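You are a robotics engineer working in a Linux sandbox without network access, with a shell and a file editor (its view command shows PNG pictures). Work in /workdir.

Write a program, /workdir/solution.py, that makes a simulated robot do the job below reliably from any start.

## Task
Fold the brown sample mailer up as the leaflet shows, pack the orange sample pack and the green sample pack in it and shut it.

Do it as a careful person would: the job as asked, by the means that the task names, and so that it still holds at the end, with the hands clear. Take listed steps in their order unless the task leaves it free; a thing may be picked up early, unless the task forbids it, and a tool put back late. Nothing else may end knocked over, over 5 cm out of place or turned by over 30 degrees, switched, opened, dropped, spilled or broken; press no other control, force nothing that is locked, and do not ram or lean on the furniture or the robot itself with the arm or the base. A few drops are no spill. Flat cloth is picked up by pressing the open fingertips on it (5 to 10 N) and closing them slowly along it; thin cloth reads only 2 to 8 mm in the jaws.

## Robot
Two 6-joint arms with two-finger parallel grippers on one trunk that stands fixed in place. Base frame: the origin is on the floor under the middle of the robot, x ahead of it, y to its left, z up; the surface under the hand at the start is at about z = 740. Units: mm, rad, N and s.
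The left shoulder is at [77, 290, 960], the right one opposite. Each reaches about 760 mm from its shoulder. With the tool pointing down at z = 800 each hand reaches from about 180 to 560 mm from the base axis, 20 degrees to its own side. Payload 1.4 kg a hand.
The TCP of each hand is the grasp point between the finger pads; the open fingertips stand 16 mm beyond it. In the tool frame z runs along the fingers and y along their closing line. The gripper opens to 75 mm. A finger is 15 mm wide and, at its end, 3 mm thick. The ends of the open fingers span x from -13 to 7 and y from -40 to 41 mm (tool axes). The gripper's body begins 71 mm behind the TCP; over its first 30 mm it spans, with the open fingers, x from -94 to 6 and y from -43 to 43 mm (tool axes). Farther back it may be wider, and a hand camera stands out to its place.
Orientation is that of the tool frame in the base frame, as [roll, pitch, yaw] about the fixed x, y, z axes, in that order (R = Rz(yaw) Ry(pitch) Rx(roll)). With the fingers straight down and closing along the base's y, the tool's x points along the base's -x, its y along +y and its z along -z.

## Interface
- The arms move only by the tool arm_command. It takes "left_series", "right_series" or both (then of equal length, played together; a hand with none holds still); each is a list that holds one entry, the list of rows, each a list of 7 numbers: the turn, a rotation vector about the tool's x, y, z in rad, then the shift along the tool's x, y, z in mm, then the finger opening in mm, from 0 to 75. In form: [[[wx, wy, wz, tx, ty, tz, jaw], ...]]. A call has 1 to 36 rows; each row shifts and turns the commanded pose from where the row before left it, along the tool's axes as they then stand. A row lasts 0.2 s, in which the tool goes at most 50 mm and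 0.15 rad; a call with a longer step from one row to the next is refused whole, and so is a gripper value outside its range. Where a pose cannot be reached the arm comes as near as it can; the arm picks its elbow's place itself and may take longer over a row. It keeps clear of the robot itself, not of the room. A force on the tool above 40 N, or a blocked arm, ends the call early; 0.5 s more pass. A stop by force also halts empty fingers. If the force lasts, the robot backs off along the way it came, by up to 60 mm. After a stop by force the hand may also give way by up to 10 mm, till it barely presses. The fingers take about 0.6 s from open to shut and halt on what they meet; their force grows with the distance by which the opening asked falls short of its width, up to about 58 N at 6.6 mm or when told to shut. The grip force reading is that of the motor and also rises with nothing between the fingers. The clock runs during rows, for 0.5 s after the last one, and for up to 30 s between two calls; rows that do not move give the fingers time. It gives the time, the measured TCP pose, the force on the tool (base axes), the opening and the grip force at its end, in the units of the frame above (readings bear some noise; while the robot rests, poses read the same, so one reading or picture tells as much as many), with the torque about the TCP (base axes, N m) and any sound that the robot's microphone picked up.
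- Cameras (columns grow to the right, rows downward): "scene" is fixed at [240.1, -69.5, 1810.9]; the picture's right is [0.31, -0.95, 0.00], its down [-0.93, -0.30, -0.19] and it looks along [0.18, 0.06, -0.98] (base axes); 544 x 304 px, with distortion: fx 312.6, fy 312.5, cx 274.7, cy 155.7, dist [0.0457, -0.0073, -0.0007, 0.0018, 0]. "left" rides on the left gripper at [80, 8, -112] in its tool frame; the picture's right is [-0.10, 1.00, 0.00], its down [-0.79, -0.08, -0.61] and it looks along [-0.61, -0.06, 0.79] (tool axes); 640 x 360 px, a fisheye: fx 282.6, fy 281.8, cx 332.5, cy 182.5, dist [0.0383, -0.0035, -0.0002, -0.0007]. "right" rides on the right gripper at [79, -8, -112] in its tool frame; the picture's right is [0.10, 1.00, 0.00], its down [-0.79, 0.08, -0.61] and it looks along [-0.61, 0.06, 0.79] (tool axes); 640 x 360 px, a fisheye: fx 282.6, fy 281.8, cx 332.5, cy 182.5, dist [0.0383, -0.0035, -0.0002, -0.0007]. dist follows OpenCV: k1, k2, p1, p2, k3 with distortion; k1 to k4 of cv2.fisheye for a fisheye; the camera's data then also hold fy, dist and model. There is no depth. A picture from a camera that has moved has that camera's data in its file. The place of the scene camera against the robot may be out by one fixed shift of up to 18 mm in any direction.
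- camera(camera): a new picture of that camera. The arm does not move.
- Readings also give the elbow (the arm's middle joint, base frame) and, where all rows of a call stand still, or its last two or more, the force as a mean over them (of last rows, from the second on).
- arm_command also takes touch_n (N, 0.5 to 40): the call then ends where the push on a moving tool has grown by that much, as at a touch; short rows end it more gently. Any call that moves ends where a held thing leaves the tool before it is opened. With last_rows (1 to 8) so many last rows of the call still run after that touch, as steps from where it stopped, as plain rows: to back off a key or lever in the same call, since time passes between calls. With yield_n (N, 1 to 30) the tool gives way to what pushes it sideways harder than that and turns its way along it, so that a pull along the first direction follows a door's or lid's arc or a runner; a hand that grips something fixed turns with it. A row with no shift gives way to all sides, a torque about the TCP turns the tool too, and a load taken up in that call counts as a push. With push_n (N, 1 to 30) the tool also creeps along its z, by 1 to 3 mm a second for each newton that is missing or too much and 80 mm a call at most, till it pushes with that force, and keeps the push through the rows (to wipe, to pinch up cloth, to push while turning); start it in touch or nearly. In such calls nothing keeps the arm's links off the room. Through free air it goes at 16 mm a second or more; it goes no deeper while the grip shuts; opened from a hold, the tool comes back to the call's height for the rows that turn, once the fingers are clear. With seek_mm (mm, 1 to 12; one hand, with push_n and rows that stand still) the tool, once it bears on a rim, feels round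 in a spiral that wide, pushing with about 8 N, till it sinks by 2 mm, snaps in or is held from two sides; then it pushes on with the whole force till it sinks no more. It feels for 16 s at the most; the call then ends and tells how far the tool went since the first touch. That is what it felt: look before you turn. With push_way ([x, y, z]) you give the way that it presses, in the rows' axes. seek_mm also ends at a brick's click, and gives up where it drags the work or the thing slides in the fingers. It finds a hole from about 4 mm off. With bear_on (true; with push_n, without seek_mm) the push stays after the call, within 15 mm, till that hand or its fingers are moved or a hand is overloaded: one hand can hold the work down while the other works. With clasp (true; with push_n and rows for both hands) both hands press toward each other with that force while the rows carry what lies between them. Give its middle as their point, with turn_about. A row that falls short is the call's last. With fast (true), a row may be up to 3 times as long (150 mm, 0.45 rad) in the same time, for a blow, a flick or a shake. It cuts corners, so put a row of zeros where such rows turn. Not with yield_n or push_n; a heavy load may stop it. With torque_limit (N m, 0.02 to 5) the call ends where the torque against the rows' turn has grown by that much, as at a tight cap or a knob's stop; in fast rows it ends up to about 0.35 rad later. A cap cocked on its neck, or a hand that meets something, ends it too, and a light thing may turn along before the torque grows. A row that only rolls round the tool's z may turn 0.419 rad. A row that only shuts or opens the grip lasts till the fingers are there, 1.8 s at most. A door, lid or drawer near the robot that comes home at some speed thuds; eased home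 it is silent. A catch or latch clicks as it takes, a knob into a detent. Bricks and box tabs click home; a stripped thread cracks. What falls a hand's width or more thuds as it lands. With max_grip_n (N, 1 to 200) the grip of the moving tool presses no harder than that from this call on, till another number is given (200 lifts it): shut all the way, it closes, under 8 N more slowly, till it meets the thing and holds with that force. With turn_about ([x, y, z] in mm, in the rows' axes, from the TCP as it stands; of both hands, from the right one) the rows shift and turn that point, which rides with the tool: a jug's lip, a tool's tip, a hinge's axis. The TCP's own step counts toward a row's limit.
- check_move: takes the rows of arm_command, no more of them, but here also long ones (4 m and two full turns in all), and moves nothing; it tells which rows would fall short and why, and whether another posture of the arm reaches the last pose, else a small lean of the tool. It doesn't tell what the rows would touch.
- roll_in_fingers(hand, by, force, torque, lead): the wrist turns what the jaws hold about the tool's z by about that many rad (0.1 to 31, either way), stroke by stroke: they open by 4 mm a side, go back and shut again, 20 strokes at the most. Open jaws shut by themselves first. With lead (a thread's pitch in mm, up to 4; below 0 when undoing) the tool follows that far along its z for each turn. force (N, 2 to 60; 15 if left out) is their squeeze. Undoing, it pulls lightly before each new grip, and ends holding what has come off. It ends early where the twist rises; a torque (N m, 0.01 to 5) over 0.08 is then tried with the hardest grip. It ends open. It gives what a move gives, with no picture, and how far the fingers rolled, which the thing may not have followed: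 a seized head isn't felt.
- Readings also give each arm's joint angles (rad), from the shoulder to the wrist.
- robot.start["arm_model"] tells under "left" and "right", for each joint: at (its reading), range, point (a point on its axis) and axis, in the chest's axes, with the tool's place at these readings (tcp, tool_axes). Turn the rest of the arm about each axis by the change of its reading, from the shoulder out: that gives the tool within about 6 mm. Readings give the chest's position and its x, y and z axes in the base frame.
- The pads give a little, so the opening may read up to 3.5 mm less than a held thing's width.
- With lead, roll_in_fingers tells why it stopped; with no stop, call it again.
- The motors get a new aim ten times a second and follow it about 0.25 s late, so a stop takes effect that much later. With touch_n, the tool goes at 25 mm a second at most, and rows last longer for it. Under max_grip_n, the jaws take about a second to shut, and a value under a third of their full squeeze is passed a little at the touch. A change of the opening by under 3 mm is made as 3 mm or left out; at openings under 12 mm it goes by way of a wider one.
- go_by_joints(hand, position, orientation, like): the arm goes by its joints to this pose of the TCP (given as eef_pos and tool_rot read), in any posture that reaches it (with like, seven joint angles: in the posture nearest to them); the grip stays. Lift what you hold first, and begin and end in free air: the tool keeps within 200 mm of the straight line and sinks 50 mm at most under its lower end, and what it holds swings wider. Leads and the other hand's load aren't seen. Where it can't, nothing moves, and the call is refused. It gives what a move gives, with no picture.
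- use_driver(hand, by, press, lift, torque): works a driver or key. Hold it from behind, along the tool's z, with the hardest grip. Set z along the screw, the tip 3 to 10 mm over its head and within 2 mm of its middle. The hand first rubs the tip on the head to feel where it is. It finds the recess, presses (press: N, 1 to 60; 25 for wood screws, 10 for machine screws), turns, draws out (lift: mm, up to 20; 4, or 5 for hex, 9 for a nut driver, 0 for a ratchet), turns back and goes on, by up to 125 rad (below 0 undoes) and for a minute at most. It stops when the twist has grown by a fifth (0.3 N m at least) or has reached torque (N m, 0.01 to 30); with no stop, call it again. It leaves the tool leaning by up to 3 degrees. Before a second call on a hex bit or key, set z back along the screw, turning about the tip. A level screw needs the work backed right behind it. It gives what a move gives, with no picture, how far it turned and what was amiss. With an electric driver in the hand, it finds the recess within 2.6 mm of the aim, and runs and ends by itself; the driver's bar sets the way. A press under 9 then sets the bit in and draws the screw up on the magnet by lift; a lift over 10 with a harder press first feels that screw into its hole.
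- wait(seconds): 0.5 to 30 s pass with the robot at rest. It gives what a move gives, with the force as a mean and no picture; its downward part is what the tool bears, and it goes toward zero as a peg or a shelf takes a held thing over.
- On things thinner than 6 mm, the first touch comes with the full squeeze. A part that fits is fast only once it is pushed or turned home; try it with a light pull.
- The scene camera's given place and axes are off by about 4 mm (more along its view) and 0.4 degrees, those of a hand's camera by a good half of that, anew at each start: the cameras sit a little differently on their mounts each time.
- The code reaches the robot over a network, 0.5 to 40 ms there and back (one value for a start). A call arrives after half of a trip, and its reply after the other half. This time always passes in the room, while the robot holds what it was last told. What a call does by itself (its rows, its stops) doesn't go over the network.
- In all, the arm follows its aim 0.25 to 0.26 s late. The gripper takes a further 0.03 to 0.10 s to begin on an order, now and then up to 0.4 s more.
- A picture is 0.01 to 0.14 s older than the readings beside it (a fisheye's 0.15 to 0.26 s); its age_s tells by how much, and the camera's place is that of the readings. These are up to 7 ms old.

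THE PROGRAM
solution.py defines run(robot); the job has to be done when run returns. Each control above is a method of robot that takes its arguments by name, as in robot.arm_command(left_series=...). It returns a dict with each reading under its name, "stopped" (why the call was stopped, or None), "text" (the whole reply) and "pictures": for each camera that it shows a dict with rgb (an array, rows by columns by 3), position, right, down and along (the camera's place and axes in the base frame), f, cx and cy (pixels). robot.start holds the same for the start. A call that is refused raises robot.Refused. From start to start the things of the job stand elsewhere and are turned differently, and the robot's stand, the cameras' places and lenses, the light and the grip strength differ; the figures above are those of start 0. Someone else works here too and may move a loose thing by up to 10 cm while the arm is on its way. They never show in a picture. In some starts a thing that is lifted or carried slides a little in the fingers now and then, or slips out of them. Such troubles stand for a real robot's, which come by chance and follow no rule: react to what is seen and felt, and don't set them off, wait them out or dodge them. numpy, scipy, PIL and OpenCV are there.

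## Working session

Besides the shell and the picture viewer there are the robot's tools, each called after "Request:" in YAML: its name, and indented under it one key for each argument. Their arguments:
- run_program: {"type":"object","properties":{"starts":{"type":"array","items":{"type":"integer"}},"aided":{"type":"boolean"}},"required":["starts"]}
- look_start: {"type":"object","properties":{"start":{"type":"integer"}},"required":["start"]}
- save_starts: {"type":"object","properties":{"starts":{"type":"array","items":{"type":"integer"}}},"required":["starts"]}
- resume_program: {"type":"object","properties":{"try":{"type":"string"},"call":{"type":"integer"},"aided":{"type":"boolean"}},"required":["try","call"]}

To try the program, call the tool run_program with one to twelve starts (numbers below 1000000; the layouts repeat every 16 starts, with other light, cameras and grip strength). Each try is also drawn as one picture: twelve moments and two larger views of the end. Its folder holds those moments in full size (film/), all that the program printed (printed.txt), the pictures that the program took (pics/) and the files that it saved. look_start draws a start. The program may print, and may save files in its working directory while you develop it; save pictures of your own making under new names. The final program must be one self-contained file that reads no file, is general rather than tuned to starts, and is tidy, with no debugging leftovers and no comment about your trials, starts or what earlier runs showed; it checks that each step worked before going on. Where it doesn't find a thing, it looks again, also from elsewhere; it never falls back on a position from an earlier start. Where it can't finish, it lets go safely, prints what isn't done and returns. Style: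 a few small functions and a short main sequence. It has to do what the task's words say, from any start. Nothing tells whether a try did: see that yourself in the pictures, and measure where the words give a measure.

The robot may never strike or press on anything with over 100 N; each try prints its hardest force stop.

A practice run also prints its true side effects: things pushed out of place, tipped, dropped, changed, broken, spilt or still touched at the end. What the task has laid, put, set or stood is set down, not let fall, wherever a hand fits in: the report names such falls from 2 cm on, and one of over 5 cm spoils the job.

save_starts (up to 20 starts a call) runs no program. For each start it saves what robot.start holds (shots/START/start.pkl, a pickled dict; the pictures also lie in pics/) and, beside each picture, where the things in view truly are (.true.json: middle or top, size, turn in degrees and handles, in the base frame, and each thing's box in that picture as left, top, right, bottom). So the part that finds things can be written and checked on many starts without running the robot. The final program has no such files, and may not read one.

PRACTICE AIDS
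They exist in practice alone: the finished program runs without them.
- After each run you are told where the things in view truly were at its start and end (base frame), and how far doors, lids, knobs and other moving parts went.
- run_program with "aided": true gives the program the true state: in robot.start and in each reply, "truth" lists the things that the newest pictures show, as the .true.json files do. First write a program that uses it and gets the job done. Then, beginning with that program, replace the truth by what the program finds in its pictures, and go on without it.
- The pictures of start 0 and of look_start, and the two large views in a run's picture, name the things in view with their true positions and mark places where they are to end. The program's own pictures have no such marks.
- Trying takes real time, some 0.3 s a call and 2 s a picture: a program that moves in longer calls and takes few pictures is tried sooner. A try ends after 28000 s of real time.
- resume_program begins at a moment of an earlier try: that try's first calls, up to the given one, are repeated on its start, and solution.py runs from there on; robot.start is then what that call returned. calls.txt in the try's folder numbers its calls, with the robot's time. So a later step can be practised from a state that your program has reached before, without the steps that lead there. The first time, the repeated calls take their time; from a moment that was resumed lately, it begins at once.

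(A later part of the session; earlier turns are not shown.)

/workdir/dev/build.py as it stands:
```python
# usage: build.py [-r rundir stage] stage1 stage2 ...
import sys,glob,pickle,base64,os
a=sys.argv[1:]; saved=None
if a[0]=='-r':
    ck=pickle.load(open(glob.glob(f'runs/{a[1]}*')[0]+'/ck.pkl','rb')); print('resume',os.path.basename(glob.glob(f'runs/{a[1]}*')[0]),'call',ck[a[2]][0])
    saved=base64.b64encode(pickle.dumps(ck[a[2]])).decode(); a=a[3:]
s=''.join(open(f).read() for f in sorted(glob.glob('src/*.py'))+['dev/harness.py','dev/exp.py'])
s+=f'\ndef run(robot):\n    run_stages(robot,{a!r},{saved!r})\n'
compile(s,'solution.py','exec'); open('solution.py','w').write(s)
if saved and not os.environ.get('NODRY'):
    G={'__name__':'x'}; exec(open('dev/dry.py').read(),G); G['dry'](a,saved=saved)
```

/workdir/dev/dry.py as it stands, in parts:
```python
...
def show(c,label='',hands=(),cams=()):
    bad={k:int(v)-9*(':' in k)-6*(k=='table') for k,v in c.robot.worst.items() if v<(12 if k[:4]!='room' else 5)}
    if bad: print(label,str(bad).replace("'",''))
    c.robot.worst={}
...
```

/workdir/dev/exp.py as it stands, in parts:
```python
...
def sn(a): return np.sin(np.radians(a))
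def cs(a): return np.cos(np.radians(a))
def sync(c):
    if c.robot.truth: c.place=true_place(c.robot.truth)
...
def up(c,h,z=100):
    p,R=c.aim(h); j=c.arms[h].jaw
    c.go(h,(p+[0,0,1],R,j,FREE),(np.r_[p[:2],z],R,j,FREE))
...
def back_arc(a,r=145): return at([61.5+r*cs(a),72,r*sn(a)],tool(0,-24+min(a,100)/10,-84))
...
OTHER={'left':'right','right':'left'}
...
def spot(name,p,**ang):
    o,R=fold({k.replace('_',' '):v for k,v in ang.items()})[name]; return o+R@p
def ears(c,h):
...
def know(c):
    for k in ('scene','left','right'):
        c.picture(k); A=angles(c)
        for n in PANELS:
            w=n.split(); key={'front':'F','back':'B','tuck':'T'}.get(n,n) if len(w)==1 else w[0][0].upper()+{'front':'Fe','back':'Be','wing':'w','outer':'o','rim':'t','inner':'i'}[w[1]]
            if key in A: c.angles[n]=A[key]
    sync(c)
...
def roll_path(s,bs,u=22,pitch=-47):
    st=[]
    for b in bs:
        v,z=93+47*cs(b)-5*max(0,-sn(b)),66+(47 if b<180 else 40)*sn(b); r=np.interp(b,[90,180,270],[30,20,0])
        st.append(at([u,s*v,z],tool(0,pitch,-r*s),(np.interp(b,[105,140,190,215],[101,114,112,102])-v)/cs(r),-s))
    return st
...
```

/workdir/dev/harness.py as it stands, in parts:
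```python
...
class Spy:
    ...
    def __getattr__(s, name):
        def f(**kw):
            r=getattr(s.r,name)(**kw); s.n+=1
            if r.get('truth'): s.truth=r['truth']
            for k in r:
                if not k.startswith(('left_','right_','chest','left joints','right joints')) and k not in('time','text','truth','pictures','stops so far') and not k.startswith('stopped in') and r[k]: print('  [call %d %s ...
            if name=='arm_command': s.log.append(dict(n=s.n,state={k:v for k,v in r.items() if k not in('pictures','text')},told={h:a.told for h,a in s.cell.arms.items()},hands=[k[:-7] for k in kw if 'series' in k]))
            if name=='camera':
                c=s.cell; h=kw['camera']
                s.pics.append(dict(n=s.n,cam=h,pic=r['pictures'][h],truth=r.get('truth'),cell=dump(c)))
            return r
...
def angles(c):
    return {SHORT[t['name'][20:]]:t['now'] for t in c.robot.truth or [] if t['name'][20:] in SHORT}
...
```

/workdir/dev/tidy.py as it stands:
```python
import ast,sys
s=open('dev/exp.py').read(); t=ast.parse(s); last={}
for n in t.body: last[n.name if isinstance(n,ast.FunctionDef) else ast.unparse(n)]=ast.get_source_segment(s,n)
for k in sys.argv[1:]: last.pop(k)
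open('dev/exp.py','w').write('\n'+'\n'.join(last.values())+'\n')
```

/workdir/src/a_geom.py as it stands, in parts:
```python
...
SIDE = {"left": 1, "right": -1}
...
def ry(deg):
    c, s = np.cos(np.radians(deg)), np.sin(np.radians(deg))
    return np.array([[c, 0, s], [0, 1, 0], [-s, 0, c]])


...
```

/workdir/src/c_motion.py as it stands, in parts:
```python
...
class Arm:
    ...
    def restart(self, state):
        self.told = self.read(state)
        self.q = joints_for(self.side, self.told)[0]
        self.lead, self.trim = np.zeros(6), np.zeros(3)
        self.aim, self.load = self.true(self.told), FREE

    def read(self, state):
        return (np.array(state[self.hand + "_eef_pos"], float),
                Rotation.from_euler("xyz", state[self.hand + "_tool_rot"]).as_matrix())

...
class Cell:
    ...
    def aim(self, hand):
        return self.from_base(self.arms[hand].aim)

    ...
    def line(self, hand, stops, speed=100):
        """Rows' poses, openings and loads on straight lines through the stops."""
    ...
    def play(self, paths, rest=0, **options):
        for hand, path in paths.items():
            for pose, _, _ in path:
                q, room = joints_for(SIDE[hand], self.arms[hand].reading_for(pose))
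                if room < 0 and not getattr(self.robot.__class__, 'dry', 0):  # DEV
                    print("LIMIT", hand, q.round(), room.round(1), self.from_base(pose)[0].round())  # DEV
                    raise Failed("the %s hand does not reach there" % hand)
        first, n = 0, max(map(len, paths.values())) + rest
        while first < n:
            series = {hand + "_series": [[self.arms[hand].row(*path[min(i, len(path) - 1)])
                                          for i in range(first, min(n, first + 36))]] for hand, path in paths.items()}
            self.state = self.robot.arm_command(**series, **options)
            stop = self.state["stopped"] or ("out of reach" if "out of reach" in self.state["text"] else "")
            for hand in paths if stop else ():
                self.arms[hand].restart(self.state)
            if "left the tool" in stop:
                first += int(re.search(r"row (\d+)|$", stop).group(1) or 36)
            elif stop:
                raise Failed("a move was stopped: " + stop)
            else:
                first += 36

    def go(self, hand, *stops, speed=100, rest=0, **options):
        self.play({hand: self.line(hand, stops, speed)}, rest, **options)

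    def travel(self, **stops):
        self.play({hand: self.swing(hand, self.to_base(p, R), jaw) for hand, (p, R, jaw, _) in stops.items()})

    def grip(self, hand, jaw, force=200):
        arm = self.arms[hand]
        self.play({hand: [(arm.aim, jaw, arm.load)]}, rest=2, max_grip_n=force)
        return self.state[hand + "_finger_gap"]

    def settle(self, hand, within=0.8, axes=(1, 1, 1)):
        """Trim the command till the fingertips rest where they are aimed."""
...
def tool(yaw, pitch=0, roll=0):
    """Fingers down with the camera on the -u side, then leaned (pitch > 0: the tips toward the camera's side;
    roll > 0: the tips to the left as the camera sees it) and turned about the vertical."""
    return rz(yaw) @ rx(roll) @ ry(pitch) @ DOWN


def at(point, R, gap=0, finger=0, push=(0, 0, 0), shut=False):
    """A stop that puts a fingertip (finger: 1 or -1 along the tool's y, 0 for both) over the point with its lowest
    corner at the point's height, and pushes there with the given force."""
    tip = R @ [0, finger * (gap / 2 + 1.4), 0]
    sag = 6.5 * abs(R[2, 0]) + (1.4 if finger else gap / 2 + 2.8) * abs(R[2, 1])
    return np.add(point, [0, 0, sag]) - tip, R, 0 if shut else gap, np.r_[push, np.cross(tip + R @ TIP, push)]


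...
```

Request:
resume_program:
  try: "044_start15"
  call: 186
  aided: true

```text
start 15: the program ran to its end; ended at 323 s after 21 calls; force stops 0; side effects: sample mailer right inner is still touched; sample mailer left back ear is still touched; picture: runs/049_start15/film.png
truly, at the start (base frame, mm): brown sample mailer middle [391.0, 93.0, 741.0], turned -108.0 degrees; orange sample pack middle [458.0, 483.0, 749.0], turned 11.0 degrees; brown sample mailer inside top [394.0, 92.0, 743.0], turned -108.0 degrees; green sample pack middle [363.0, -279.0, 749.0], turned 155.0 degrees; brown sample mailer right inner wall middle [331.0, -96.0, 741.0], turned to 0.0 degrees (shut 90.0, open 0.0); brown sample mailer right wall top middle [341.0, -64.0, 741.0], turned to 0.0 degrees (shut 90.0, open 0.0); brown sample mailer right outer wall middle [352.0, -31.0, 741.0], turned to 0.0 degrees (shut 90.0, open 0.0); brown sample mailer left front ear middle [340.0, 238.0, 741.0], turned to -0.0 degrees (shut 90.0, open 0.0); brown sample mailer right front ear middle [266.0, 4.0, 741.0], turned to -0.0 degrees (shut 90.0, open 0.0); brown sample mailer right back ear middle [441.0, -51.0, 741.0], turned to 0.0 degrees (shut 90.0, open 0.0); brown sample mailer left outer wall middle [430.0, 217.0, 741.0], turned to 0.0 degrees (shut 90.0, open 0.0); brown sample mailer front wall middle [302.0, 121.0, 741.0], turned to 0.0 degrees (shut 90.0, open 0.0); brown sample mailer left wall top middle [440.0, 251.0, 741.0], turned to 0.0 degrees (shut 90.0, open 0.0); brown sample mailer left inner wall middle [451.0, 283.0, 741.0], turned to 0.0 degrees (shut 90.0, open 0.0); brown sample mailer right lid wing middle [534.0, -68.0, 741.0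], turned to 0.0 degrees (shut 90.0, open 0.0); brown sample mailer left back ear middle [515.0, 183.0, 741.0], turned to 0.0 degrees (shut 90.0, open 0.0)
truly, at the end (base frame, mm): brown sample mailer middle [392.0, 17.0, 741.0], turned -96.0 degrees; orange sample pack middle [458.0, 483.0, 749.0], turned 11.0 degrees; brown sample mailer inside top [396.0, 17.0, 743.0], turned -96.0 degrees; green sample pack middle [363.0, -279.0, 749.0], turned 155.0 degrees; brown sample mailer right inner wall middle [384.0, -62.0, 782.0], turned to 100.4 degrees (shut 90.0, open 0.0); brown sample mailer right back ear middle [420.0, -81.0, 775.0], turned to 89.3 degrees (shut 90.0, open 0.0); brown sample mailer right outer wall middle [382.0, -81.0, 773.0], turned to 88.5 degrees (shut 90.0, open 0.0); brown sample mailer right wall top middle [382.0, -80.0, 807.0], turned to 52.3 degrees (shut 90.0, open 0.0); brown sample mailer right front ear middle [344.0, -74.0, 775.0], turned to 89.3 degrees (shut 90.0, open 0.0); brown sample mailer left front ear middle [362.0, 124.0, 775.0], turned to 71.0 degrees (shut 90.0, open 0.0); brown sample mailer left back ear middle [439.0, 112.0, 775.0], turned to 80.4 degrees (shut 90.0, open 0.0); brown sample mailer left outer wall middle [404.0, 147.0, 742.0], turned to 0.6 degrees (shut 90.0, open 0.0); brown sample mailer left lid wing middle [468.0, 120.0, 865.0], turned to 14.7 degrees (shut 90.0, open 0.0); brown sample mailer back wall middle [457.0, 11.0, 773.0], turned to 83.2 degrees (shut 90.0, open 0.0); brown sample mailer right lid wing middle [453.0, -100.0, 865.0], turned to 0.0 degrees (shut 90.0, open 0.0); brown sample mailer front wall middle [326.0, 24.0, 772.0], turned to 82.1 degrees (shut 90.0, open 0.0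)
truly, parts that move: brown sample mailer right inner wall turns from 90 (shut) to 0 (open) degrees: 0 at the start, 0 to 126 on the way, 100.4 at the end; brown sample mailer right wall top turns from 90 (shut) to 0 (open) degrees: 0 at the start, 0 to 70.4 on the way, 52.3 at the end; brown sample mailer right outer wall turns from 90 (shut) to 0 (open) degrees: 0 at the start, 0 to 90.4 on the way, 88.5 at the end; brown sample mailer left front ear turns from 90 (shut) to 0 (open) degrees: -0 at the start, -0 to 101.2 on the way, 71 at the end; brown sample mailer right front ear turns from 90 (shut) to 0 (open) degrees: -0 at the start, -0 to 90 on the way, 89.3 at the end; brown sample mailer right back ear turns from 90 (shut) to 0 (open) degrees: 0 at the start, 0 to 90 on the way, 89.3 at the end; brown sample mailer left outer wall turns from 90 (shut) to 0 (open) degrees: 0 at the start, 0 to 1.1 on the way, 0.6 at the end; brown sample mailer front wall turns from 90 (shut) to 0 (open) degrees: 0 at the start, 0 to 83.2 on the way, 82.1 at the end
== finish(c,'right') call 186 t 308.1
188 270: R[ 29.4 -91.9 37.5] e[7.4 4.5 6.8] f[-1 -2 6] g15/6 |box [1.8 1.4 0.9] z0 t0| Ro=90 Rt=40 Ri=126 F=82 B=84 LFe=101 RFe=89 LBe=92 RBe=90 Lw=14
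  [call 189 stopped: stopped in row 1 (right hand): the held thing left the tool; the commanded pose is now the measured one]
191 15: R[ 30.7 -94.9 25.6] e[ 4.7 -0.4 5.8] f[-4 -3 8] g12/6 |box [1.2 0.2 0.3] z0 t0| Ro=90 Rt=53 Ri=122 F=82 B=84 LFe=95 RFe=89 LBe=89 RBe=90 Lw=14
193 10: R[ 31.7 -95. 21.4] e[ 5.7 -0.5 6.6] f[-2 0 6] g12/4 |box [1.2 0.2 0.3] z0 t0| Ro=90 Rt=55 Ri=121 F=82 B=84 LFe=93 RFe=89 LBe=88 RBe=90 Lw=14
195 8: R[ 31.1 -95.3 16.9] e[ 5.1 -0.8 4.2] f[-2 -2 17] g12/1 |box [1.2 0.2 0.3] z0 t0| Ro=90 Rt=66 Ri=111 F=82 B=84 LFe=91 RFe=89 LBe=88 RBe=89 Lw=14
197 7: R[ 29.7 -97.1 14.9] e[ 3.7 -2.6 3.1] f[-1 1 23] g12/0 |box [1.2 0.2 0.3] z0 t0| Ro=89 Rt=67 Ri=109 F=82 B=84 LFe=90 RFe=89 LBe=88 RBe=89 Lw=14
199 6: R[ 26.4 -100.2 9.8] e[ 0.4 -5.7 -1. ] f[ 0 3 26] g12/0 |box [1.2 0.2 0.3] z1 t0| Ro=89 Rt=69 Ri=108 F=83 B=84 LFe=89 RFe=89 LBe=88 RBe=89 Lw=14
202 sq: R[ 26. -100.2 9.8] e[-0. -5.7 -0.9] f[-2 -2 25] g9/16 |box [1.2 0.2 0.3] z0 t0| Ro=89 Rt=70 Ri=109 F=83 B=84 LFe=87 RFe=89 LBe=88 RBe=89 Lw=14
206 open: R[ 24.5 -95. 24.1] e[-1.5 -0.5 -0.7] f[ 1 2 -2] g40/0 |box [-4.8 -7.8 -1.4] z0 t0| Ro=88 Rt=52 Ri=100 F=82 B=83 LFe=71 RFe=89 LBe=80 RBe=89 Lw=14
207 after finish(c,'right'): |box [-4.8 -7.8 -1.4] z0 t0| Ro=88 Rt=52 Ri=100 F=82 B=83 LFe=71 RFe=89 LBe=80 RBe=89 Lw=14
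```

```bash
cd /workdir && cat >> dev/exp.py <<'EOF'

def finish(c,h):
    s=SIDE[h]
    c.go(h,*roll_path(s,range(180,271,15)),speed=50); sync(c)
    R=tool(0,-47); P=lambda z,f=0: at([26,94.5*s,z],R,13,0,(0,0,-f))
    c.go(h,P(15),P(10),P(7,12),speed=20); show(c,'pressed',[h],[OTHER[h]])
def square(c,h):
    s=SIDE[h]; up(c,h,150); c.travel(**{h:at([-60,190*s,180],tool(0),0)}); R=tool(-90*s,-35)
    c.travel(**{h:at([-85,80*s,110],R)}); c.go(h,at([-85,80*s,50],R))
    for u in (-66,-58,-50):
        c.go(h,at([u,80*s,50],R),speed=30); show(c,u,[h],['scene'])
    c.go(h,at([-85,80*s,50],R),at([-85,170*s,110],R)); R=tool(0,-20,-70*s)
    c.travel(**{h:at([-20,190*s,80],R)}); c.go(h,at([95,190*s,55],R),at([95,75*s,55],R))
    for u in (72,64,56):
        c.go(h,at([u,80*s,55],R),speed=30); show(c,u,[h],['scene'])
    c.go(h,at([95,80*s,55],R),at([95,190*s,55],R)); h=OTHER[h]
    c.grip(h,0,20); show(c,'sq',[h],['scene']); c.grip(h,40); show(c,'open',[h],['scene']); c.go(h,at([20,-85*s,25],tool(0,-47),60),at([-20,-85*s,90],tool(0,-47),60)); show(c,'up',[h],[h])
EOF
python3 dev/tidy.py; python3 dev/build.py -r 044 "half(c,'right')" "finish(c,'right')" "square(c,'left')"
```

```text
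resume 044_start15 call 186
pressed {rfin:right front ear: -5, rfin:right back ear: -3}
-66 {lfin:front: -4, lfin:left back ear: -2}
72 {lfin:front: 0, lfin:left back ear: -3, lfin:back: -4, lfin:lid: -3, lfin:left wing: -4}
64 {lfin:back: 1, lfin:left back ear: -3, lfin:left wing: -4}
56 {lfin:left back ear: -4, lfin:left wing: -1}
sq {lfin:back: -3, lfin:lid: -3, lfin:left back ear: -4, lfin:left wing: -4, rfin:right front ear: -8}
open {rfin:right back ear: 0}
up {rfin:right back ear: -1}
time 36
```

Request:
resume_program:
  try: "044_start15"
  call: 186
  aided: true

```text
start 15: the program ran to its end; ended at 351 s after 33 calls; force stops 0; side effects: sample mailer right side is still touched; sample mailer right inner is still touched; picture: runs/050_start15/film.png
truly, at the start (base frame, mm): brown sample mailer middle [391.0, 93.0, 741.0], turned -108.0 degrees; orange sample pack middle [458.0, 483.0, 749.0], turned 11.0 degrees; brown sample mailer inside top [394.0, 92.0, 743.0], turned -108.0 degrees; green sample pack middle [363.0, -279.0, 749.0], turned 155.0 degrees; brown sample mailer right inner wall middle [331.0, -96.0, 741.0], turned to 0.0 degrees (shut 90.0, open 0.0); brown sample mailer right wall top middle [341.0, -64.0, 741.0], turned to 0.0 degrees (shut 90.0, open 0.0); brown sample mailer right outer wall middle [352.0, -31.0, 741.0], turned to 0.0 degrees (shut 90.0, open 0.0); brown sample mailer left front ear middle [340.0, 238.0, 741.0], turned to -0.0 degrees (shut 90.0, open 0.0); brown sample mailer right front ear middle [266.0, 4.0, 741.0], turned to -0.0 degrees (shut 90.0, open 0.0); brown sample mailer right back ear middle [441.0, -51.0, 741.0], turned to 0.0 degrees (shut 90.0, open 0.0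); brown sample mailer left outer wall middle [430.0, 217.0, 741.0], turned to 0.0 degrees (shut 90.0, open 0.0); brown sample mailer front wall middle [302.0, 121.0, 741.0], turned to 0.0 degrees (shut 90.0, open 0.0); brown sample mailer left wall top middle [440.0, 251.0, 741.0], turned to 0.0 degrees (shut 90.0, open 0.0); brown sample mailer left inner wall middle [451.0, 283.0, 741.0], turned to 0.0 degrees (shut 90.0, open 0.0); brown sample mailer right lid wing middle [534.0, -68.0, 741.0], turned to 0.0 degrees (shut 90.0, open 0.0); brown sample mailer left back ear middle [515.0, 183.0, 741.0], turned to 0.0 degrees (shut 90.0, open 0.0)
truly, at the end (base frame, mm): brown sample mailer middle [354.0, 11.0, 798.0], turned -97.0 degrees; orange sample pack middle [458.0, 483.0, 749.0], turned 11.0 degrees; brown sample mailer inside top [358.0, 11.0, 800.0], turned -97.0 degrees; green sample pack middle [363.0, -279.0, 749.0], turned 155.0 degrees; brown sample mailer right inner wall middle [346.0, -58.0, 861.0], turned to 93.2 degrees (shut 90.0, open 0.0); brown sample mailer right outer wall middle [342.0, -87.0, 838.0], turned to 83.6 degrees (shut 90.0, open 0.0); brown sample mailer right back ear middle [382.0, -86.0, 840.0], turned to 88.0 degrees (shut 90.0, open 0.0); brown sample mailer right wall top middle [342.0, -86.0, 872.0], turned to 27.0 degrees (shut 90.0, open 0.0); brown sample mailer right front ear middle [303.0, -76.0, 841.0], turned to 88.0 degrees (shut 90.0, open 0.0); brown sample mailer back wall middle [421.0, 5.0, 829.0], turned to 79.5 degrees (shut 90.0, open 0.0); brown sample mailer front wall middle [288.0, 22.0, 829.0], turned to 79.5 degrees (shut 90.0, open 0.0); brown sample mailer right lid wing middle [421.0,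 -98.0, 929.0], turned to 0.0 degrees (shut 90.0, open 0.0); brown sample mailer left inner wall middle [379.0, 208.0, 789.0], turned to 15.0 degrees (shut 90.0, open 0.0); brown sample mailer lid middle [435.0, 11.0, 919.0], turned to 4.7 degrees (shut 90.0, open 0.0); brown sample mailer left wall top middle [374.0, 174.0, 785.0], turned to -1.1 degrees (shut 90.0, open 0.0); brown sample mailer left back ear middle [409.0, 113.0, 824.0], turned to 68.8 degrees (shut 90.0, open 0.0)
truly, parts that move: brown sample mailer right inner wall turns from 90 (shut) to 0 (open) degrees: 0 at the start, 0 to 127.8 on the way, 93.2 at the end; brown sample mailer right wall top turns from 90 (shut) to 0 (open) degrees: 0 at the start, 0 to 70.9 on the way, 27 at the end; brown sample mailer right outer wall turns from 90 (shut) to 0 (open) degrees: 0 at the start, 0 to 90.5 on the way, 83.6 at the end; brown sample mailer left front ear turns from 90 (shut) to 0 (open) degrees: -0 at the start, -0 to 101.6 on the way, 71.1 at the end; brown sample mailer right front ear turns from 90 (shut) to 0 (open) degrees: -0 at the start, -0 to 90 on the way, 88 at the end; brown sample mailer right back ear turns from 90 (shut) to 0 (open) degrees: 0 at the start, 0 to 90 on the way, 88 at the end; brown sample mailer left outer wall turns from 90 (shut) to 0 (open) degrees: 0 at the start, -0.6 to 0.1 on the way, -0.6 at the end; brown sample mailer front wall turns from 90 (shut) to 0 (open) degrees: 0 at the start, 0 to 83.2 on the way, 79.5 at the end
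== finish(c,'right') call 186 t 308.1
  [call 188 stopped: stopped in row 1 (right hand): the held thing left the tool; the commanded pose is now the measured one]
  [call 189 stopped: stopped in row 6 (right hand): the held thing left the tool; the commanded pose is now the measured one]
191 pressed: R[ 25.9 -97.2 15.3] e[-0.1 -2.7 3.5] f[ 0 2 24] g12/0 |box [0. 0. 0.4] z1 t0| Ro=90 Rt=61 Ri=114 F=82 B=84 LFe=71 RFe=89 LBe=88 RBe=89 Lw=14
192 after finish(c,'right'): |box [0. 0. 0.4] z1 t0| Ro=89 Rt=62 Ri=112 F=82 B=84 LFe=71 RFe=89 LBe=88 RBe=89 Lw=14
== square(c,'left') call 192 t 316.4
198 -66: L[-68.4 69.5 83.8] e[ -2.4 -10.5 30.1] f[-2 0 0] g0/43 |box [-1. 0. 1.1] z1 t0| Ro=89 Rt=69 Ri=106 F=83 B=83 LFe=71 RFe=89 LBe=69 RBe=89 Lw=14
200 -58: L[-60.2 69.1 84.2] e[ -2.2 -10.9 30.4] f[-3 0 0] g0/43 |box [-1. 0. 1.1] z1 t0| Ro=89 Rt=69 Ri=106 F=83 B=83 LFe=71 RFe=89 LBe=69 RBe=89 Lw=14
202 -50: L[-53. 70.2 84.4] e[-3. -9.8 30.6] f[-4 1 -1] g0/43 |box [-1. 0. 1.1] z1 t0| Ro=89 Rt=69 Ri=106 F=83 B=83 LFe=71 RFe=89 LBe=69 RBe=89 Lw=14
207 72: L[72.8 73.5 82.3] e[ 0.8 -6.5 24. ] f[ 3 -1 -5] g0/43 |box [-1.7 0.6 1.4] z1 t0| Ro=89 Rt=69 Ri=106 B=91 LFe=71 RFe=89 LBe=69 RBe=89 lid=6 Lw=20
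209 64: L[67.1 74.3 82.6] e[ 3.1 -5.7 24.2] f[ 5 0 -4] g0/43 |box [-4.1 2.1 2.8] z1 t0| Ro=89 Rt=69 Ri=106 B=91 LFe=71 RFe=89 LBe=69 RBe=89 lid=7 Lw=19
211 56: L[63.8 75.1 82.3] e[ 7.8 -4.9 23.9] f[ 6 1 -4] g0/43 |box [-5.7 3.1 3.7] z1 t0| Ro=89 Rt=69 Ri=106 B=91 LFe=71 RFe=89 LBe=69 RBe=89 lid=7 Lw=19
214 sq: R[ 27.5 -94.2 14.4] e[1.5 0.3 2.6] f[-1 -1 22] g9/24 |box [-2.8 4. 2. ] z1 t0| Lt=-1 Li=16 Ro=90 Rt=69 Ri=110 F=83 B=83 RFe=89 LBe=68 RBe=89 Lw=15
216 open: R[ 22.7 -104.9 7.7] e[ -3.3 -10.4 -4. ] f[ 2 -4 15] g40/1 |box [-5.5 -4.5 1.9] z48 t29| Lt=-1 Li=16 Ro=89 Rt=70 Ri=109 F=83 B=83 RFe=89 LBe=68 RBe=89
218 up: R[-21.1 -88.4 91.8] e[-1.1 -3.4 -2.9] f[3 3 0] g60/6 |box [-42.3 -13.5 -3. ] z57 t5| Lt=-1 Li=15 Ro=83 Rt=27 Ri=93 F=79 B=79 RFe=88 LBe=68 RBe=88 lid=4
219 after square(c,'left'): |box [-42.3 -13.5 -3. ] z57 t5| Lt=-1 Li=15 Ro=83 Rt=27 Ri=93 F=79 B=79 RFe=88 LBe=68 RBe=88 lid=4
```

```bash
cd /workdir && python3 - <<'EOF'
s=open('src/c_motion.py').read()
s=s.replace("""        first, n = 0, max(map(len, paths.values())) + rest
        while first < n:""","""        first, n = 0, max(map(len, paths.values())) + rest
        while first < n:""")
s=s.replace("""            for hand in paths if stop else ():
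                self.arms[hand].restart(self.state)
            if "left the tool" in stop:
                first += int(re.search(r"row (\\d+)|$", stop).group(1) or 36)
""","""            for hand, arm in self.arms.items() if stop else ():
                paths.setdefault(hand, [(arm.aim, arm.jaw, arm.load)])
                arm.restart(self.state)
            if "left the tool" in stop:
                first += int(re.search(r"row (\\d+)|$", stop).group(1) or 36)
                n = max(n, first + 2)
""")
open('src/c_motion.py','w').write(s)
EOF
cat >> dev/exp.py <<'EOF'

def finish(c,h):
    s=SIDE[h]
    c.go(h,*roll_path(s,range(180,271,15)),speed=50); sync(c)
    R=tool(0,-47); P=lambda z,f=0: at([26,94.5*s,z],R,13,0,(0,0,-f))
    c.go(h,P(15),P(10),P(8,8),speed=20); c.grip(h,0,8); show(c,'pressed',[h],[OTHER[h]])
def square(c,h):
    s=SIDE[h]; up(c,h,150); c.travel(**{h:at([-60,190*s,180],tool(0),0)}); R=tool(-90*s,-35)
    c.travel(**{h:at([-85,80*s,110],R)}); c.go(h,at([-85,80*s,50],R))
    for u in (-66,-58):
        c.go(h,at([u,80*s,50],R),speed=30); show(c,u,[h],[h])
    c.go(h,at([-85,80*s,50],R),at([-85,170*s,110],R)); R=tool(0,-20,-70*s)
    c.travel(**{h:at([-20,190*s,80],R)}); c.go(h,at([95,190*s,55],R),at([95,75*s,55],R))
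    for u in (72,64):
        c.go(h,at([u,80*s,55],R),speed=30); show(c,u,[h],['scene'])
    c.go(h,at([95,80*s,55],R),at([95,190*s,55],R)); h=OTHER[h]; s=-s; show(c,'sq',[h],['scene'])
    R=tool(0,-47); P=lambda z,f=0,j=13: at([26,94.5*s,z],R,j,0,(0,0,-f))
    for f in (8,14,20): c.go(h,P(7,f),speed=20); show(c,f,[h],['scene'])
    c.grip(h,0,30); show(c,'sq',[h],['scene']); c.go(h,P(14,0,0)); c.grip(h,50); show(c,'open',[h],['scene'])
EOF
python3 dev/tidy.py; python3 dev/build.py -r 044 "half(c,'right')" "finish(c,'right')" "square(c,'left')" | tail -1
```

```text
time 36
```

Request:
resume_program:
  try: "044_start15"
  call: 186
  aided: true

```text
start 15: the program ran to its end; ended at 353 s after 36 calls; force stops 0; side effects: none; picture: runs/051_start15/film.png
truly, at the start (base frame, mm): brown sample mailer middle [391.0, 93.0, 741.0], turned -108.0 degrees; orange sample pack middle [458.0, 483.0, 749.0], turned 11.0 degrees; brown sample mailer inside top [394.0, 92.0, 743.0], turned -108.0 degrees; green sample pack middle [363.0, -279.0, 749.0], turned 155.0 degrees; brown sample mailer right inner wall middle [331.0, -96.0, 741.0], turned to 0.0 degrees (shut 90.0, open 0.0); brown sample mailer right wall top middle [341.0, -64.0, 741.0], turned to 0.0 degrees (shut 90.0, open 0.0); brown sample mailer right outer wall middle [352.0, -31.0, 741.0], turned to 0.0 degrees (shut 90.0, open 0.0); brown sample mailer left front ear middle [340.0, 238.0, 741.0], turned to -0.0 degrees (shut 90.0, open 0.0); brown sample mailer right front ear middle [266.0, 4.0, 741.0], turned to -0.0 degrees (shut 90.0, open 0.0); brown sample mailer right back ear middle [441.0, -51.0, 741.0], turned to 0.0 degrees (shut 90.0, open 0.0);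 brown sample mailer left outer wall middle [430.0, 217.0, 741.0], turned to 0.0 degrees (shut 90.0, open 0.0); brown sample mailer front wall middle [302.0, 121.0, 741.0], turned to 0.0 degrees (shut 90.0, open 0.0); brown sample mailer left wall top middle [440.0, 251.0, 741.0], turned to 0.0 degrees (shut 90.0, open 0.0); brown sample mailer left inner wall middle [451.0, 283.0, 741.0], turned to 0.0 degrees (shut 90.0, open 0.0); brown sample mailer right lid wing middle [534.0, -68.0, 741.0], turned to 0.0 degrees (shut 90.0, open 0.0); brown sample mailer left back ear middle [515.0, 183.0, 741.0], turned to 0.0 degrees (shut 90.0, open 0.0)
truly, at the end (base frame, mm): brown sample mailer middle [390.0, 25.0, 741.0], turned -93.0 degrees; orange sample pack middle [458.0, 483.0, 749.0], turned 11.0 degrees; brown sample mailer inside top [394.0, 25.0, 743.0], turned -93.0 degrees; green sample pack middle [363.0, -279.0, 749.0], turned 155.0 degrees; brown sample mailer right inner wall middle [385.0, -66.0, 775.0], turned to 106.2 degrees (shut 90.0, open 0.0); brown sample mailer right outer wall middle [385.0, -73.0, 773.0], turned to 89.8 degrees (shut 90.0, open 0.0); brown sample mailer right back ear middle [420.0, -72.0, 773.0], turned to 89.6 degrees (shut 90.0, open 0.0); brown sample mailer right wall top middle [385.0, -70.0, 806.0], turned to 72.8 degrees (shut 90.0, open 0.0); brown sample mailer right front ear middle [347.0, -68.0, 775.0], turned to 89.5 degrees (shut 90.0, open 0.0); brown sample mailer back wall middle [452.0, 22.0, 773.0], turned to 87.5 degrees (shut 90.0, open 0.0); brown sample mailer right lid wing middle [447.0, -89.0, 865.0], turned to 0.0 degrees (shut 90.0, open 0.0); brown sample mailer left inner wall middle [399.0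, 223.0, 750.0], turned to 16.1 degrees (shut 90.0, open 0.0); brown sample mailer left lid wing middle [452.0, 132.0, 865.0], turned to 14.7 degrees (shut 90.0, open 0.0); brown sample mailer left back ear middle [432.0, 128.0, 773.0], turned to 68.9 degrees (shut 90.0, open 0.0); brown sample mailer left wall top middle [398.0, 190.0, 742.0], turned to -1.1 degrees (shut 90.0, open 0.0); brown sample mailer front wall middle [325.0, 28.0, 773.0], turned to 83.4 degrees (shut 90.0, open 0.0)
truly, parts that move: brown sample mailer right inner wall turns from 90 (shut) to 0 (open) degrees: 0 at the start, 0 to 127.8 on the way, 106.2 at the end; brown sample mailer right wall top turns from 90 (shut) to 0 (open) degrees: 0 at the start, 0 to 77.6 on the way, 72.8 at the end; brown sample mailer right outer wall turns from 90 (shut) to 0 (open) degrees: 0 at the start, 0 to 90.5 on the way, 89.8 at the end; brown sample mailer left front ear turns from 90 (shut) to 0 (open) degrees: -0 at the start, -0 to 101.6 on the way, 71.1 at the end; brown sample mailer right front ear turns from 90 (shut) to 0 (open) degrees: -0 at the start, -0 to 90 on the way, 89.5 at the end; brown sample mailer right back ear turns from 90 (shut) to 0 (open) degrees: 0 at the start, 0 to 90 on the way, 89.6 at the end; brown sample mailer left outer wall turns from 90 (shut) to 0 (open) degrees: 0 at the start, 0 to 0.1 on the way, -0 at the end; brown sample mailer front wall turns from 90 (shut) to 0 (open) degrees: 0 at the start, 0 to 83.6 on the way, 83.4 at the end
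== finish(c,'right') call 186 t 308.1
  [call 188 stopped: stopped in row 1 (right hand): the held thing left the tool; the commanded pose is now the measured one]
  [call 189 stopped: stopped in row 4 (right hand): the held thing left the tool; the commanded pose is now the measured one]
192 pressed: R[ 29.1 -96.7 16.4] e[ 3.1 -2.2 3.7] f[-3 -1 22] g9/19 |box [ 0.8 0.2 -0.1] z0 t0| Ro=90 Rt=62 Ri=117 F=83 B=84 LFe=98 RFe=89 LBe=91 RBe=89 Lw=14
193 after finish(c,'right'): |box [ 0.8 0.2 -0.1] z0 t0| Ro=90 Rt=62 Ri=117 F=83 B=84 LFe=98 RFe=89 LBe=91 RBe=89 Lw=14
== square(c,'left') call 193 t 318.2
199 -66: L[-72. 80.9 49.6] e[-6. 0.9 -4.1] f[-6 0 2] g0/43 |box [ 0.8 0.5 -0.1] z1 t0| Lt=-1 Ro=90 Rt=63 Ri=116 F=83 B=84 LFe=71 RFe=89 LBe=69 RBe=89
201 -58: L[-71.6 81.3 49.9] e[-13.6 1.3 -3.8] f[-7 1 2] g0/43 |box [ 0.8 0.5 -0.1] z1 t0| Lt=-1 Ro=90 Rt=63 Ri=116 F=83 B=84 LFe=71 RFe=89 LBe=69 RBe=89
206 72: L[77.3 83.5 54.9] e[ 5.3 3.5 -3.4] f[ 5 0 -4] g0/43 |box [-0.7 2.6 1.4] z2 t1| Ro=90 Rt=68 Ri=111 B=88 LFe=71 RFe=90 LBe=69 RBe=90 lid=3 Lw=19
208 64: L[70.7 85.2 55.5] e[ 6.7 5.2 -2.9] f[ 6 0 -4] g0/43 |box [-2.7 3.5 2.5] z3 t1| Ro=90 Rt=69 Ri=110 B=91 LFe=71 RFe=89 LBe=69 RBe=89 lid=1 Lw=18
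210 sq: R[ 29.6 -92.6 16.1] e[3.6 1.9 3.3] f[-2 -2 18] g9/20 |box [-1.8 3.7 2. ] z2 t1| Lt=-1 Li=16 Ro=90 Rt=69 Ri=110 F=83 B=90 RFe=89 LBe=69 RBe=89 Lw=14
212 8: R[ 30. -91.9 15.2] e[4. 2.6 3.5] f[-4 -2 26] g13/1 |box [-2. 3.4 2.3] z3 t1| Lt=-1 Li=16 Ro=89 Rt=69 Ri=109 F=83 B=90 RFe=89 LBe=69 RBe=89 Lw=14
214 14: R[ 26.8 -95.3 11.3] e[ 0.8 -0.8 -0.4] f[-4 -1 26] g13/0 |box [-2. 3.4 2.3] z3 t1| Lt=-1 Li=16 Ro=89 Rt=69 Ri=109 F=83 B=89 RFe=89 LBe=69 RBe=89 Lw=14
216 20: R[ 25.1 -96.9 7.8] e[-0.9 -2.4 -4. ] f[ 0 0 33] g13/0 |box [-2. 3.4 2.3] z3 t1| Lt=-1 Li=16 Ro=89 Rt=69 Ri=108 F=83 B=89 RFe=89 LBe=69 RBe=89 Lw=14
218 sq: R[ 24.8 -97.8 7.2] e[-1.2 -3.3 -4.6] f[-1 0 29] g9/27 |box [-0.8 4.4 1.5] z2 t1| Lt=-1 Li=16 Ro=89 Rt=77 Ri=102 F=83 B=88 RFe=89 LBe=68 RBe=89 Lw=14
221 open: R[ 25.7 -95. 20. ] e[-0.3 -0.5 1.3] f[ 1 2 -3] g50/0 |box [-6.7 0. 1.3] z0 t0| Lt=-1 Li=16 Ro=89 Rt=72 Ri=106 F=83 B=87 RFe=89 LBe=68 RBe=89 Lw=14
222 after square(c,'left'): |box [-6.7 0. 1.3] z0 t0| Lt=-1 Li=16 Ro=89 Rt=72 Ri=106 F=83 B=87 RFe=89 LBe=68 RBe=89 Lw=14
```

```bash
cd /workdir && ls runs/051*; tail -12 runs/051*/calls.txt | cut -c1-250; grep -il click runs/05*/* 2>/dev/null; python3 -c "
import pickle
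L=pickle.load(open('runs/051_start15/log.pkl','rb'))
ks=set()
for l in L: ks|=set(l['state'])
print(ks)
"
```

```text
calls.txt
ck.pkl
film
film.png
log.pkl
pics
pics.pkl
printed.txt
solution.py
211 345.9 s arm_command
212 345.9 s camera
213 346.7 s arm_command
214 346.8 s camera
215 347.5 s arm_command
216 347.6 s camera
217 349.3 s arm_command
218 349.3 s camera
219 350.5 s arm_command
220 352.0 s arm_command
221 352.1 s camera
222 353.1 s wait
runs/050_start15/pics.pkl
runs/051_start15/pics.pkl
{'chest position', 'left_grasp_force', 'left_tool_rot', 'left_elbow', 'stopped in row 1 (right hand)', 'right_elbow', 'left_joint angles', 'time', 'right_wrist_force', "right joints allow a turn about the tool's z of", 'left_wrist_force', 'right_joint angles', 'left_finger_gap', 'right_ft_torque', 'right_finger_gap', 'right_grasp_force', 'right_eef_pos', 'chest axes', 'right_tool_rot', "left joints allow a turn about the tool's z of", 'left_ft_torque', 'stopped', 'truth', 'right_mean force', 'stopped in row 4 (right hand)', 'left_mean force', 'left_eef_pos'}
```

```bash
cd /workdir && grep -a -o -i '.\{30\}click.\{30\}' runs/051_start15/pics.pkl | head -3 | cat -v | cut -c1-200; python3 -c "
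import pickle
L=pickle.load(open('runs/051_start15/log.pkl','rb'))
for t in L[-1]['state']['truth']:
    if 'right inner' in t['name'] or t['name']=='brown sample mailer': print(t)
"; grep -h -i -E 'sound|heard|thud' runs/*/printed.txt | head -5 | cut -c1-200
```

```text
JUQJROINLFNKENKDPLFOLENJDNJELJCLICKHBJGAJFAJFAIF?JFAIE?IF@IE@IF@I
NYUNVSLTRKTQKTOJRNIRNGOLELICMJCLICKICJFAHE@HE?GD?EC=EC>FC>CA<A>9A
HPMGPNGOMFPNGPLFPKFNJEMJEMJDLICLICKHBKHCHF@GD>HD?HE@GD>HD?GC>FC>C
{'name': 'brown sample mailer', 'centre': [390.0, 25.0, 741.0], 'size': [196.0, 123.0, 3.0], 'yaw': -93.0, 'tilt': 0, 'foot_top_z': [740.0, 743.0]}
{'name': 'brown sample mailer right inner wall', 'centre': [385.0, -66.0, 775.0], 'handles': [[385.0, -66.0, 752.0]], 'moves': 'turns', 'axis': [-1.0, 0.05, 0.0], 'pivot': [385.0, -67.0, 807.0], 'now': 106.2, 'shut_open': [90.0, 0.0]}
```

```bash
cd /workdir && python3 - <<'EOF'
s=open('dev/harness.py').read()
s=s.replace("""            if name=='arm_command': s.log""","""            for l in r.get('text','').split('\\n'):
                if re.search('sound|hear|click|thud|microph',l) and 'truth' not in l: print('  [call %d %s]'%(s.n,l[:150]))
            if name=='arm_command': s.log""")
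s=s.replace("print('  [call %d %s: %s]'%(s.n,k,r[k]))","print('  [call %d %s: %s]'%(s.n,k,str(r[k])[:62]))")
open('dev/harness.py','w').write(s)
EOF
cat >> dev/exp.py <<'EOF'

def crease_side(c,h,top=110):
    s=SIDE[h]; c.travel(**{h:flap(s,30,165)}); c.go(h,flap(s,1.5,142),flap(s,1.5,112),speed=60)
    c.go(h,*[flap(s,a,np.interp(a,[20,90],[112,70])) for a in range(5,top+1,5)],speed=80); show(c,'up',[h],[h])
    c.go(h,*[flap(s,a,np.interp(a,[50,110],[105,80])) for a in range(top-10,34,-10)]); show(c,'out',[h],[h]); c.angles.update({h+' outer':45,h+' inner':16})
    c.go(h,flap(s,35,170),flap(s,60,180),speed=150)
def side_prep(c,h): ears(c,h); crease_side(c,h,110 if h=='left' else 95)
def both(c,speed=100,**stops):
    paths={h:c.line(h,st,speed) for h,st in stops.items()}; n=max(map(len,paths.values()))
    c.play({h:[p[(i*len(p))//n] for i in range(n)] for h,p in paths.items()})
def rails(c,h):
    s=SIDE[h]; R=tool(80*s,50); o=OTHER[h]; know(c); F=c.angles['front']; J=68; c.angles[h+' outer']=10
    c.travel(**{o:at([150,200,110],back_arc(45)[1])}); c.go(o,at([175,170,90],back_arc(45)[1]),back_arc(40))
    up(c,h,130); c.travel(**{h:at([-50,100*s,190],tool(0),J)}); c.travel(**{h:at([-40,45*s,150],R,J)})
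    def ear(F,f=0,dv=0,dz=0):
        p=spot(h+' front ear',[-120.4,s*118.8,1.5],**{'front':F,h+' front ear':70}); return at(p+[0,s*(dv-20),dz],R,J,s,(0,0,-f))
    c.go(h,ear(F,0,-35,45),ear(F,0,-12,22),ear(F,0,0,8)); c.settle(h,1.0); show(c,'over',[h],[h])
    c.go(h,ear(F,0,0,1),ear(F,4),speed=30); show(c,'land',[h],[h])
    c.play({h:c.line(h,[ear(a,5) for a in np.linspace(F,93,14)],200),o:c.line(o,[back_arc(min(a,90)) for a in np.linspace(45,98,14)],200)}); show(c,'drag',[h],[h])
    p=c.aim(h)[0]; c.go(h,at([p[0],p[1],59],R,J,0,(0,0,-13)),speed=20); show(c,'press',[h],[h])
    c.go(h,at([p[0],p[1]-14*s,59],R,J,0,(0,0,-13)),speed=20); show(c,'in',[h],[h])
    c.go(o,back_arc(75),at([120,200,130],back_arc(75)[1])); show(c,'held',[h],[h]); c.angles.update(front=90,back=90)
def poke(c,h):
    s=SIDE[h]; sync(c); R=tool(-85*s,-30); c.travel(**{h:at([-20,170*s,150],R,45)})
    c.go(h,at([-3,128*s,80],R,45),at([-3,124*s,38],R,45),at([-3,100*s,38],R,45)); show(c,'poke',[h],[h]); c.go(h,at([-3,118*s,45],R,45),at([-20,150*s,150],R,0)); show(c,'poked',[h],[h])
def flap(s,a,r,u=-3,pitch=-22): return at([u,s*(101+r*cs(a)),r*sn(a)],tool(0,pitch,-s*np.interp(a,[0,30,90],[40,50,30])))
def roll(c,h):
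    s=SIDE[h]; o=OTHER[h]; sync(c); c.travel(**{h:flap(s,50,185)}); c.go(h,flap(s,25,165),flap(s,25,115),*[flap(s,a,np.interp(a,[40,90],[115,105]),*np.array([-3,-22])+np.array([20,-25])*(a-40)/50) for a in range(40,91,10)]); show(c,'up',[h],[o])
    c.go(h,*roll_path(s,range(105,181,15)),speed=50); show(c,180,[h],[o])
    c.go(h,*roll_path(s,range(195,271,15)),speed=50); show(c,270,[h],[o])
    R=tool(0,-47); P=lambda z,f=0: at([26,94*s,z],R,13,0,(0,0,-f))
    c.go(h,P(15),P(10),P(7,8),speed=20); show(c,'pressed',[h],[o]); c.go(h,P(6,14),speed=20); show(c,'pressed',[h],[o]); c.grip(h,0,20); show(c,'sq',[h],[o])
EOF
python3 dev/tidy.py finish square stroke; python3 dev/build.py -r 046 front1 "side_prep(c,'right')" "side_prep(c,'left')" "rails(c,'right')" "poke(c,'left')" "roll(c,'left')"
```

```text
resume 046_start15 call 120
out {rfin:right front ear: -4, rfin:right back ear: -3}
out {lfin:left front ear: -4, lfin:left back ear: -3, lfin:left wing: 2}
over {rooml: 4, lcam:left inner: -9}
land {rfin:right front ear: -2, rfin:right back ear: 2}
drag {lfin:lid: -2, lcam:left inner: -8, rfin:right front ear: -4, rfin:right back ear: -4, lfin:left wing: -4}
press {rfin:right front ear: -2, rfin:right back ear: -1}
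in {rfin:right front ear: -3, rfin:right back ear: -4}
held {rooml: 3, lfin:lid: -3, lfin:left wing: -4}
poke {lfin:left front ear: -3, lfin:left back ear: -3, lfin:left wing: -5, lfin:left inner: 0}
poked {lfin:left front ear: 1, lfin:left back ear: 2, lfin:left wing: -2}
up {lfin:left inner: -4}
180 {lfin:left back ear: 1}
270 {lfin:left back ear: -4}
pressed {lfin:left front ear: -3, lfin:left back ear: -3, lfin:left outer: 2}
pressed {lfin:left front ear: -4, lfin:left back ear: -3, lfin:left outer: 2}
sq {lfin:left front ear: -5}
time 129
```

```bash
cd /workdir && python3 - <<'EOF'
s=open('dev/exp.py').read()
s=s.replace("""c.travel(**{o:at([150,200,110],back_arc(45)[1])}); c.go(o,at([175,170,90],back_arc(45)[1]),back_arc(40))""","""A=lambda a,v=62: at([61.5+170*cs(a),-s*v,170*sn(a)],tool(0,-20,60*s)); c.travel(**{o:A(55,190)}); c.go(o,A(42,170),A(42))""")
s=s.replace("[back_arc(min(a,90)) for a in np.linspace(45,98,14)]","[A(min(a,90)) for a in np.linspace(48,98,14)]")
s=s.replace("c.go(o,back_arc(75),at([120,200,130],back_arc(75)[1]))","c.go(o,A(75),A(75,190))")
s=s.replace("R=tool(-85*s,-30); c.travel(**{h:at([-20,170*s,150],R,45)})","R=ry(-12)@tool(-85*s,-30); c.travel(**{h:at([-20,200*s,160],R,45)})")
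open('dev/exp.py','w').write(s)
EOF
python3 dev/build.py -r 046 front1 "side_prep(c,'right')" "side_prep(c,'left')" "rails(c,'right')" "poke(c,'left')" "roll(c,'left')" | grep -E 'room|cam|body|arm|poke'
```

```text
poke {lfin:left front ear: -3, lfin:left back ear: -2}
poked {lfin:left front ear: 2}
```

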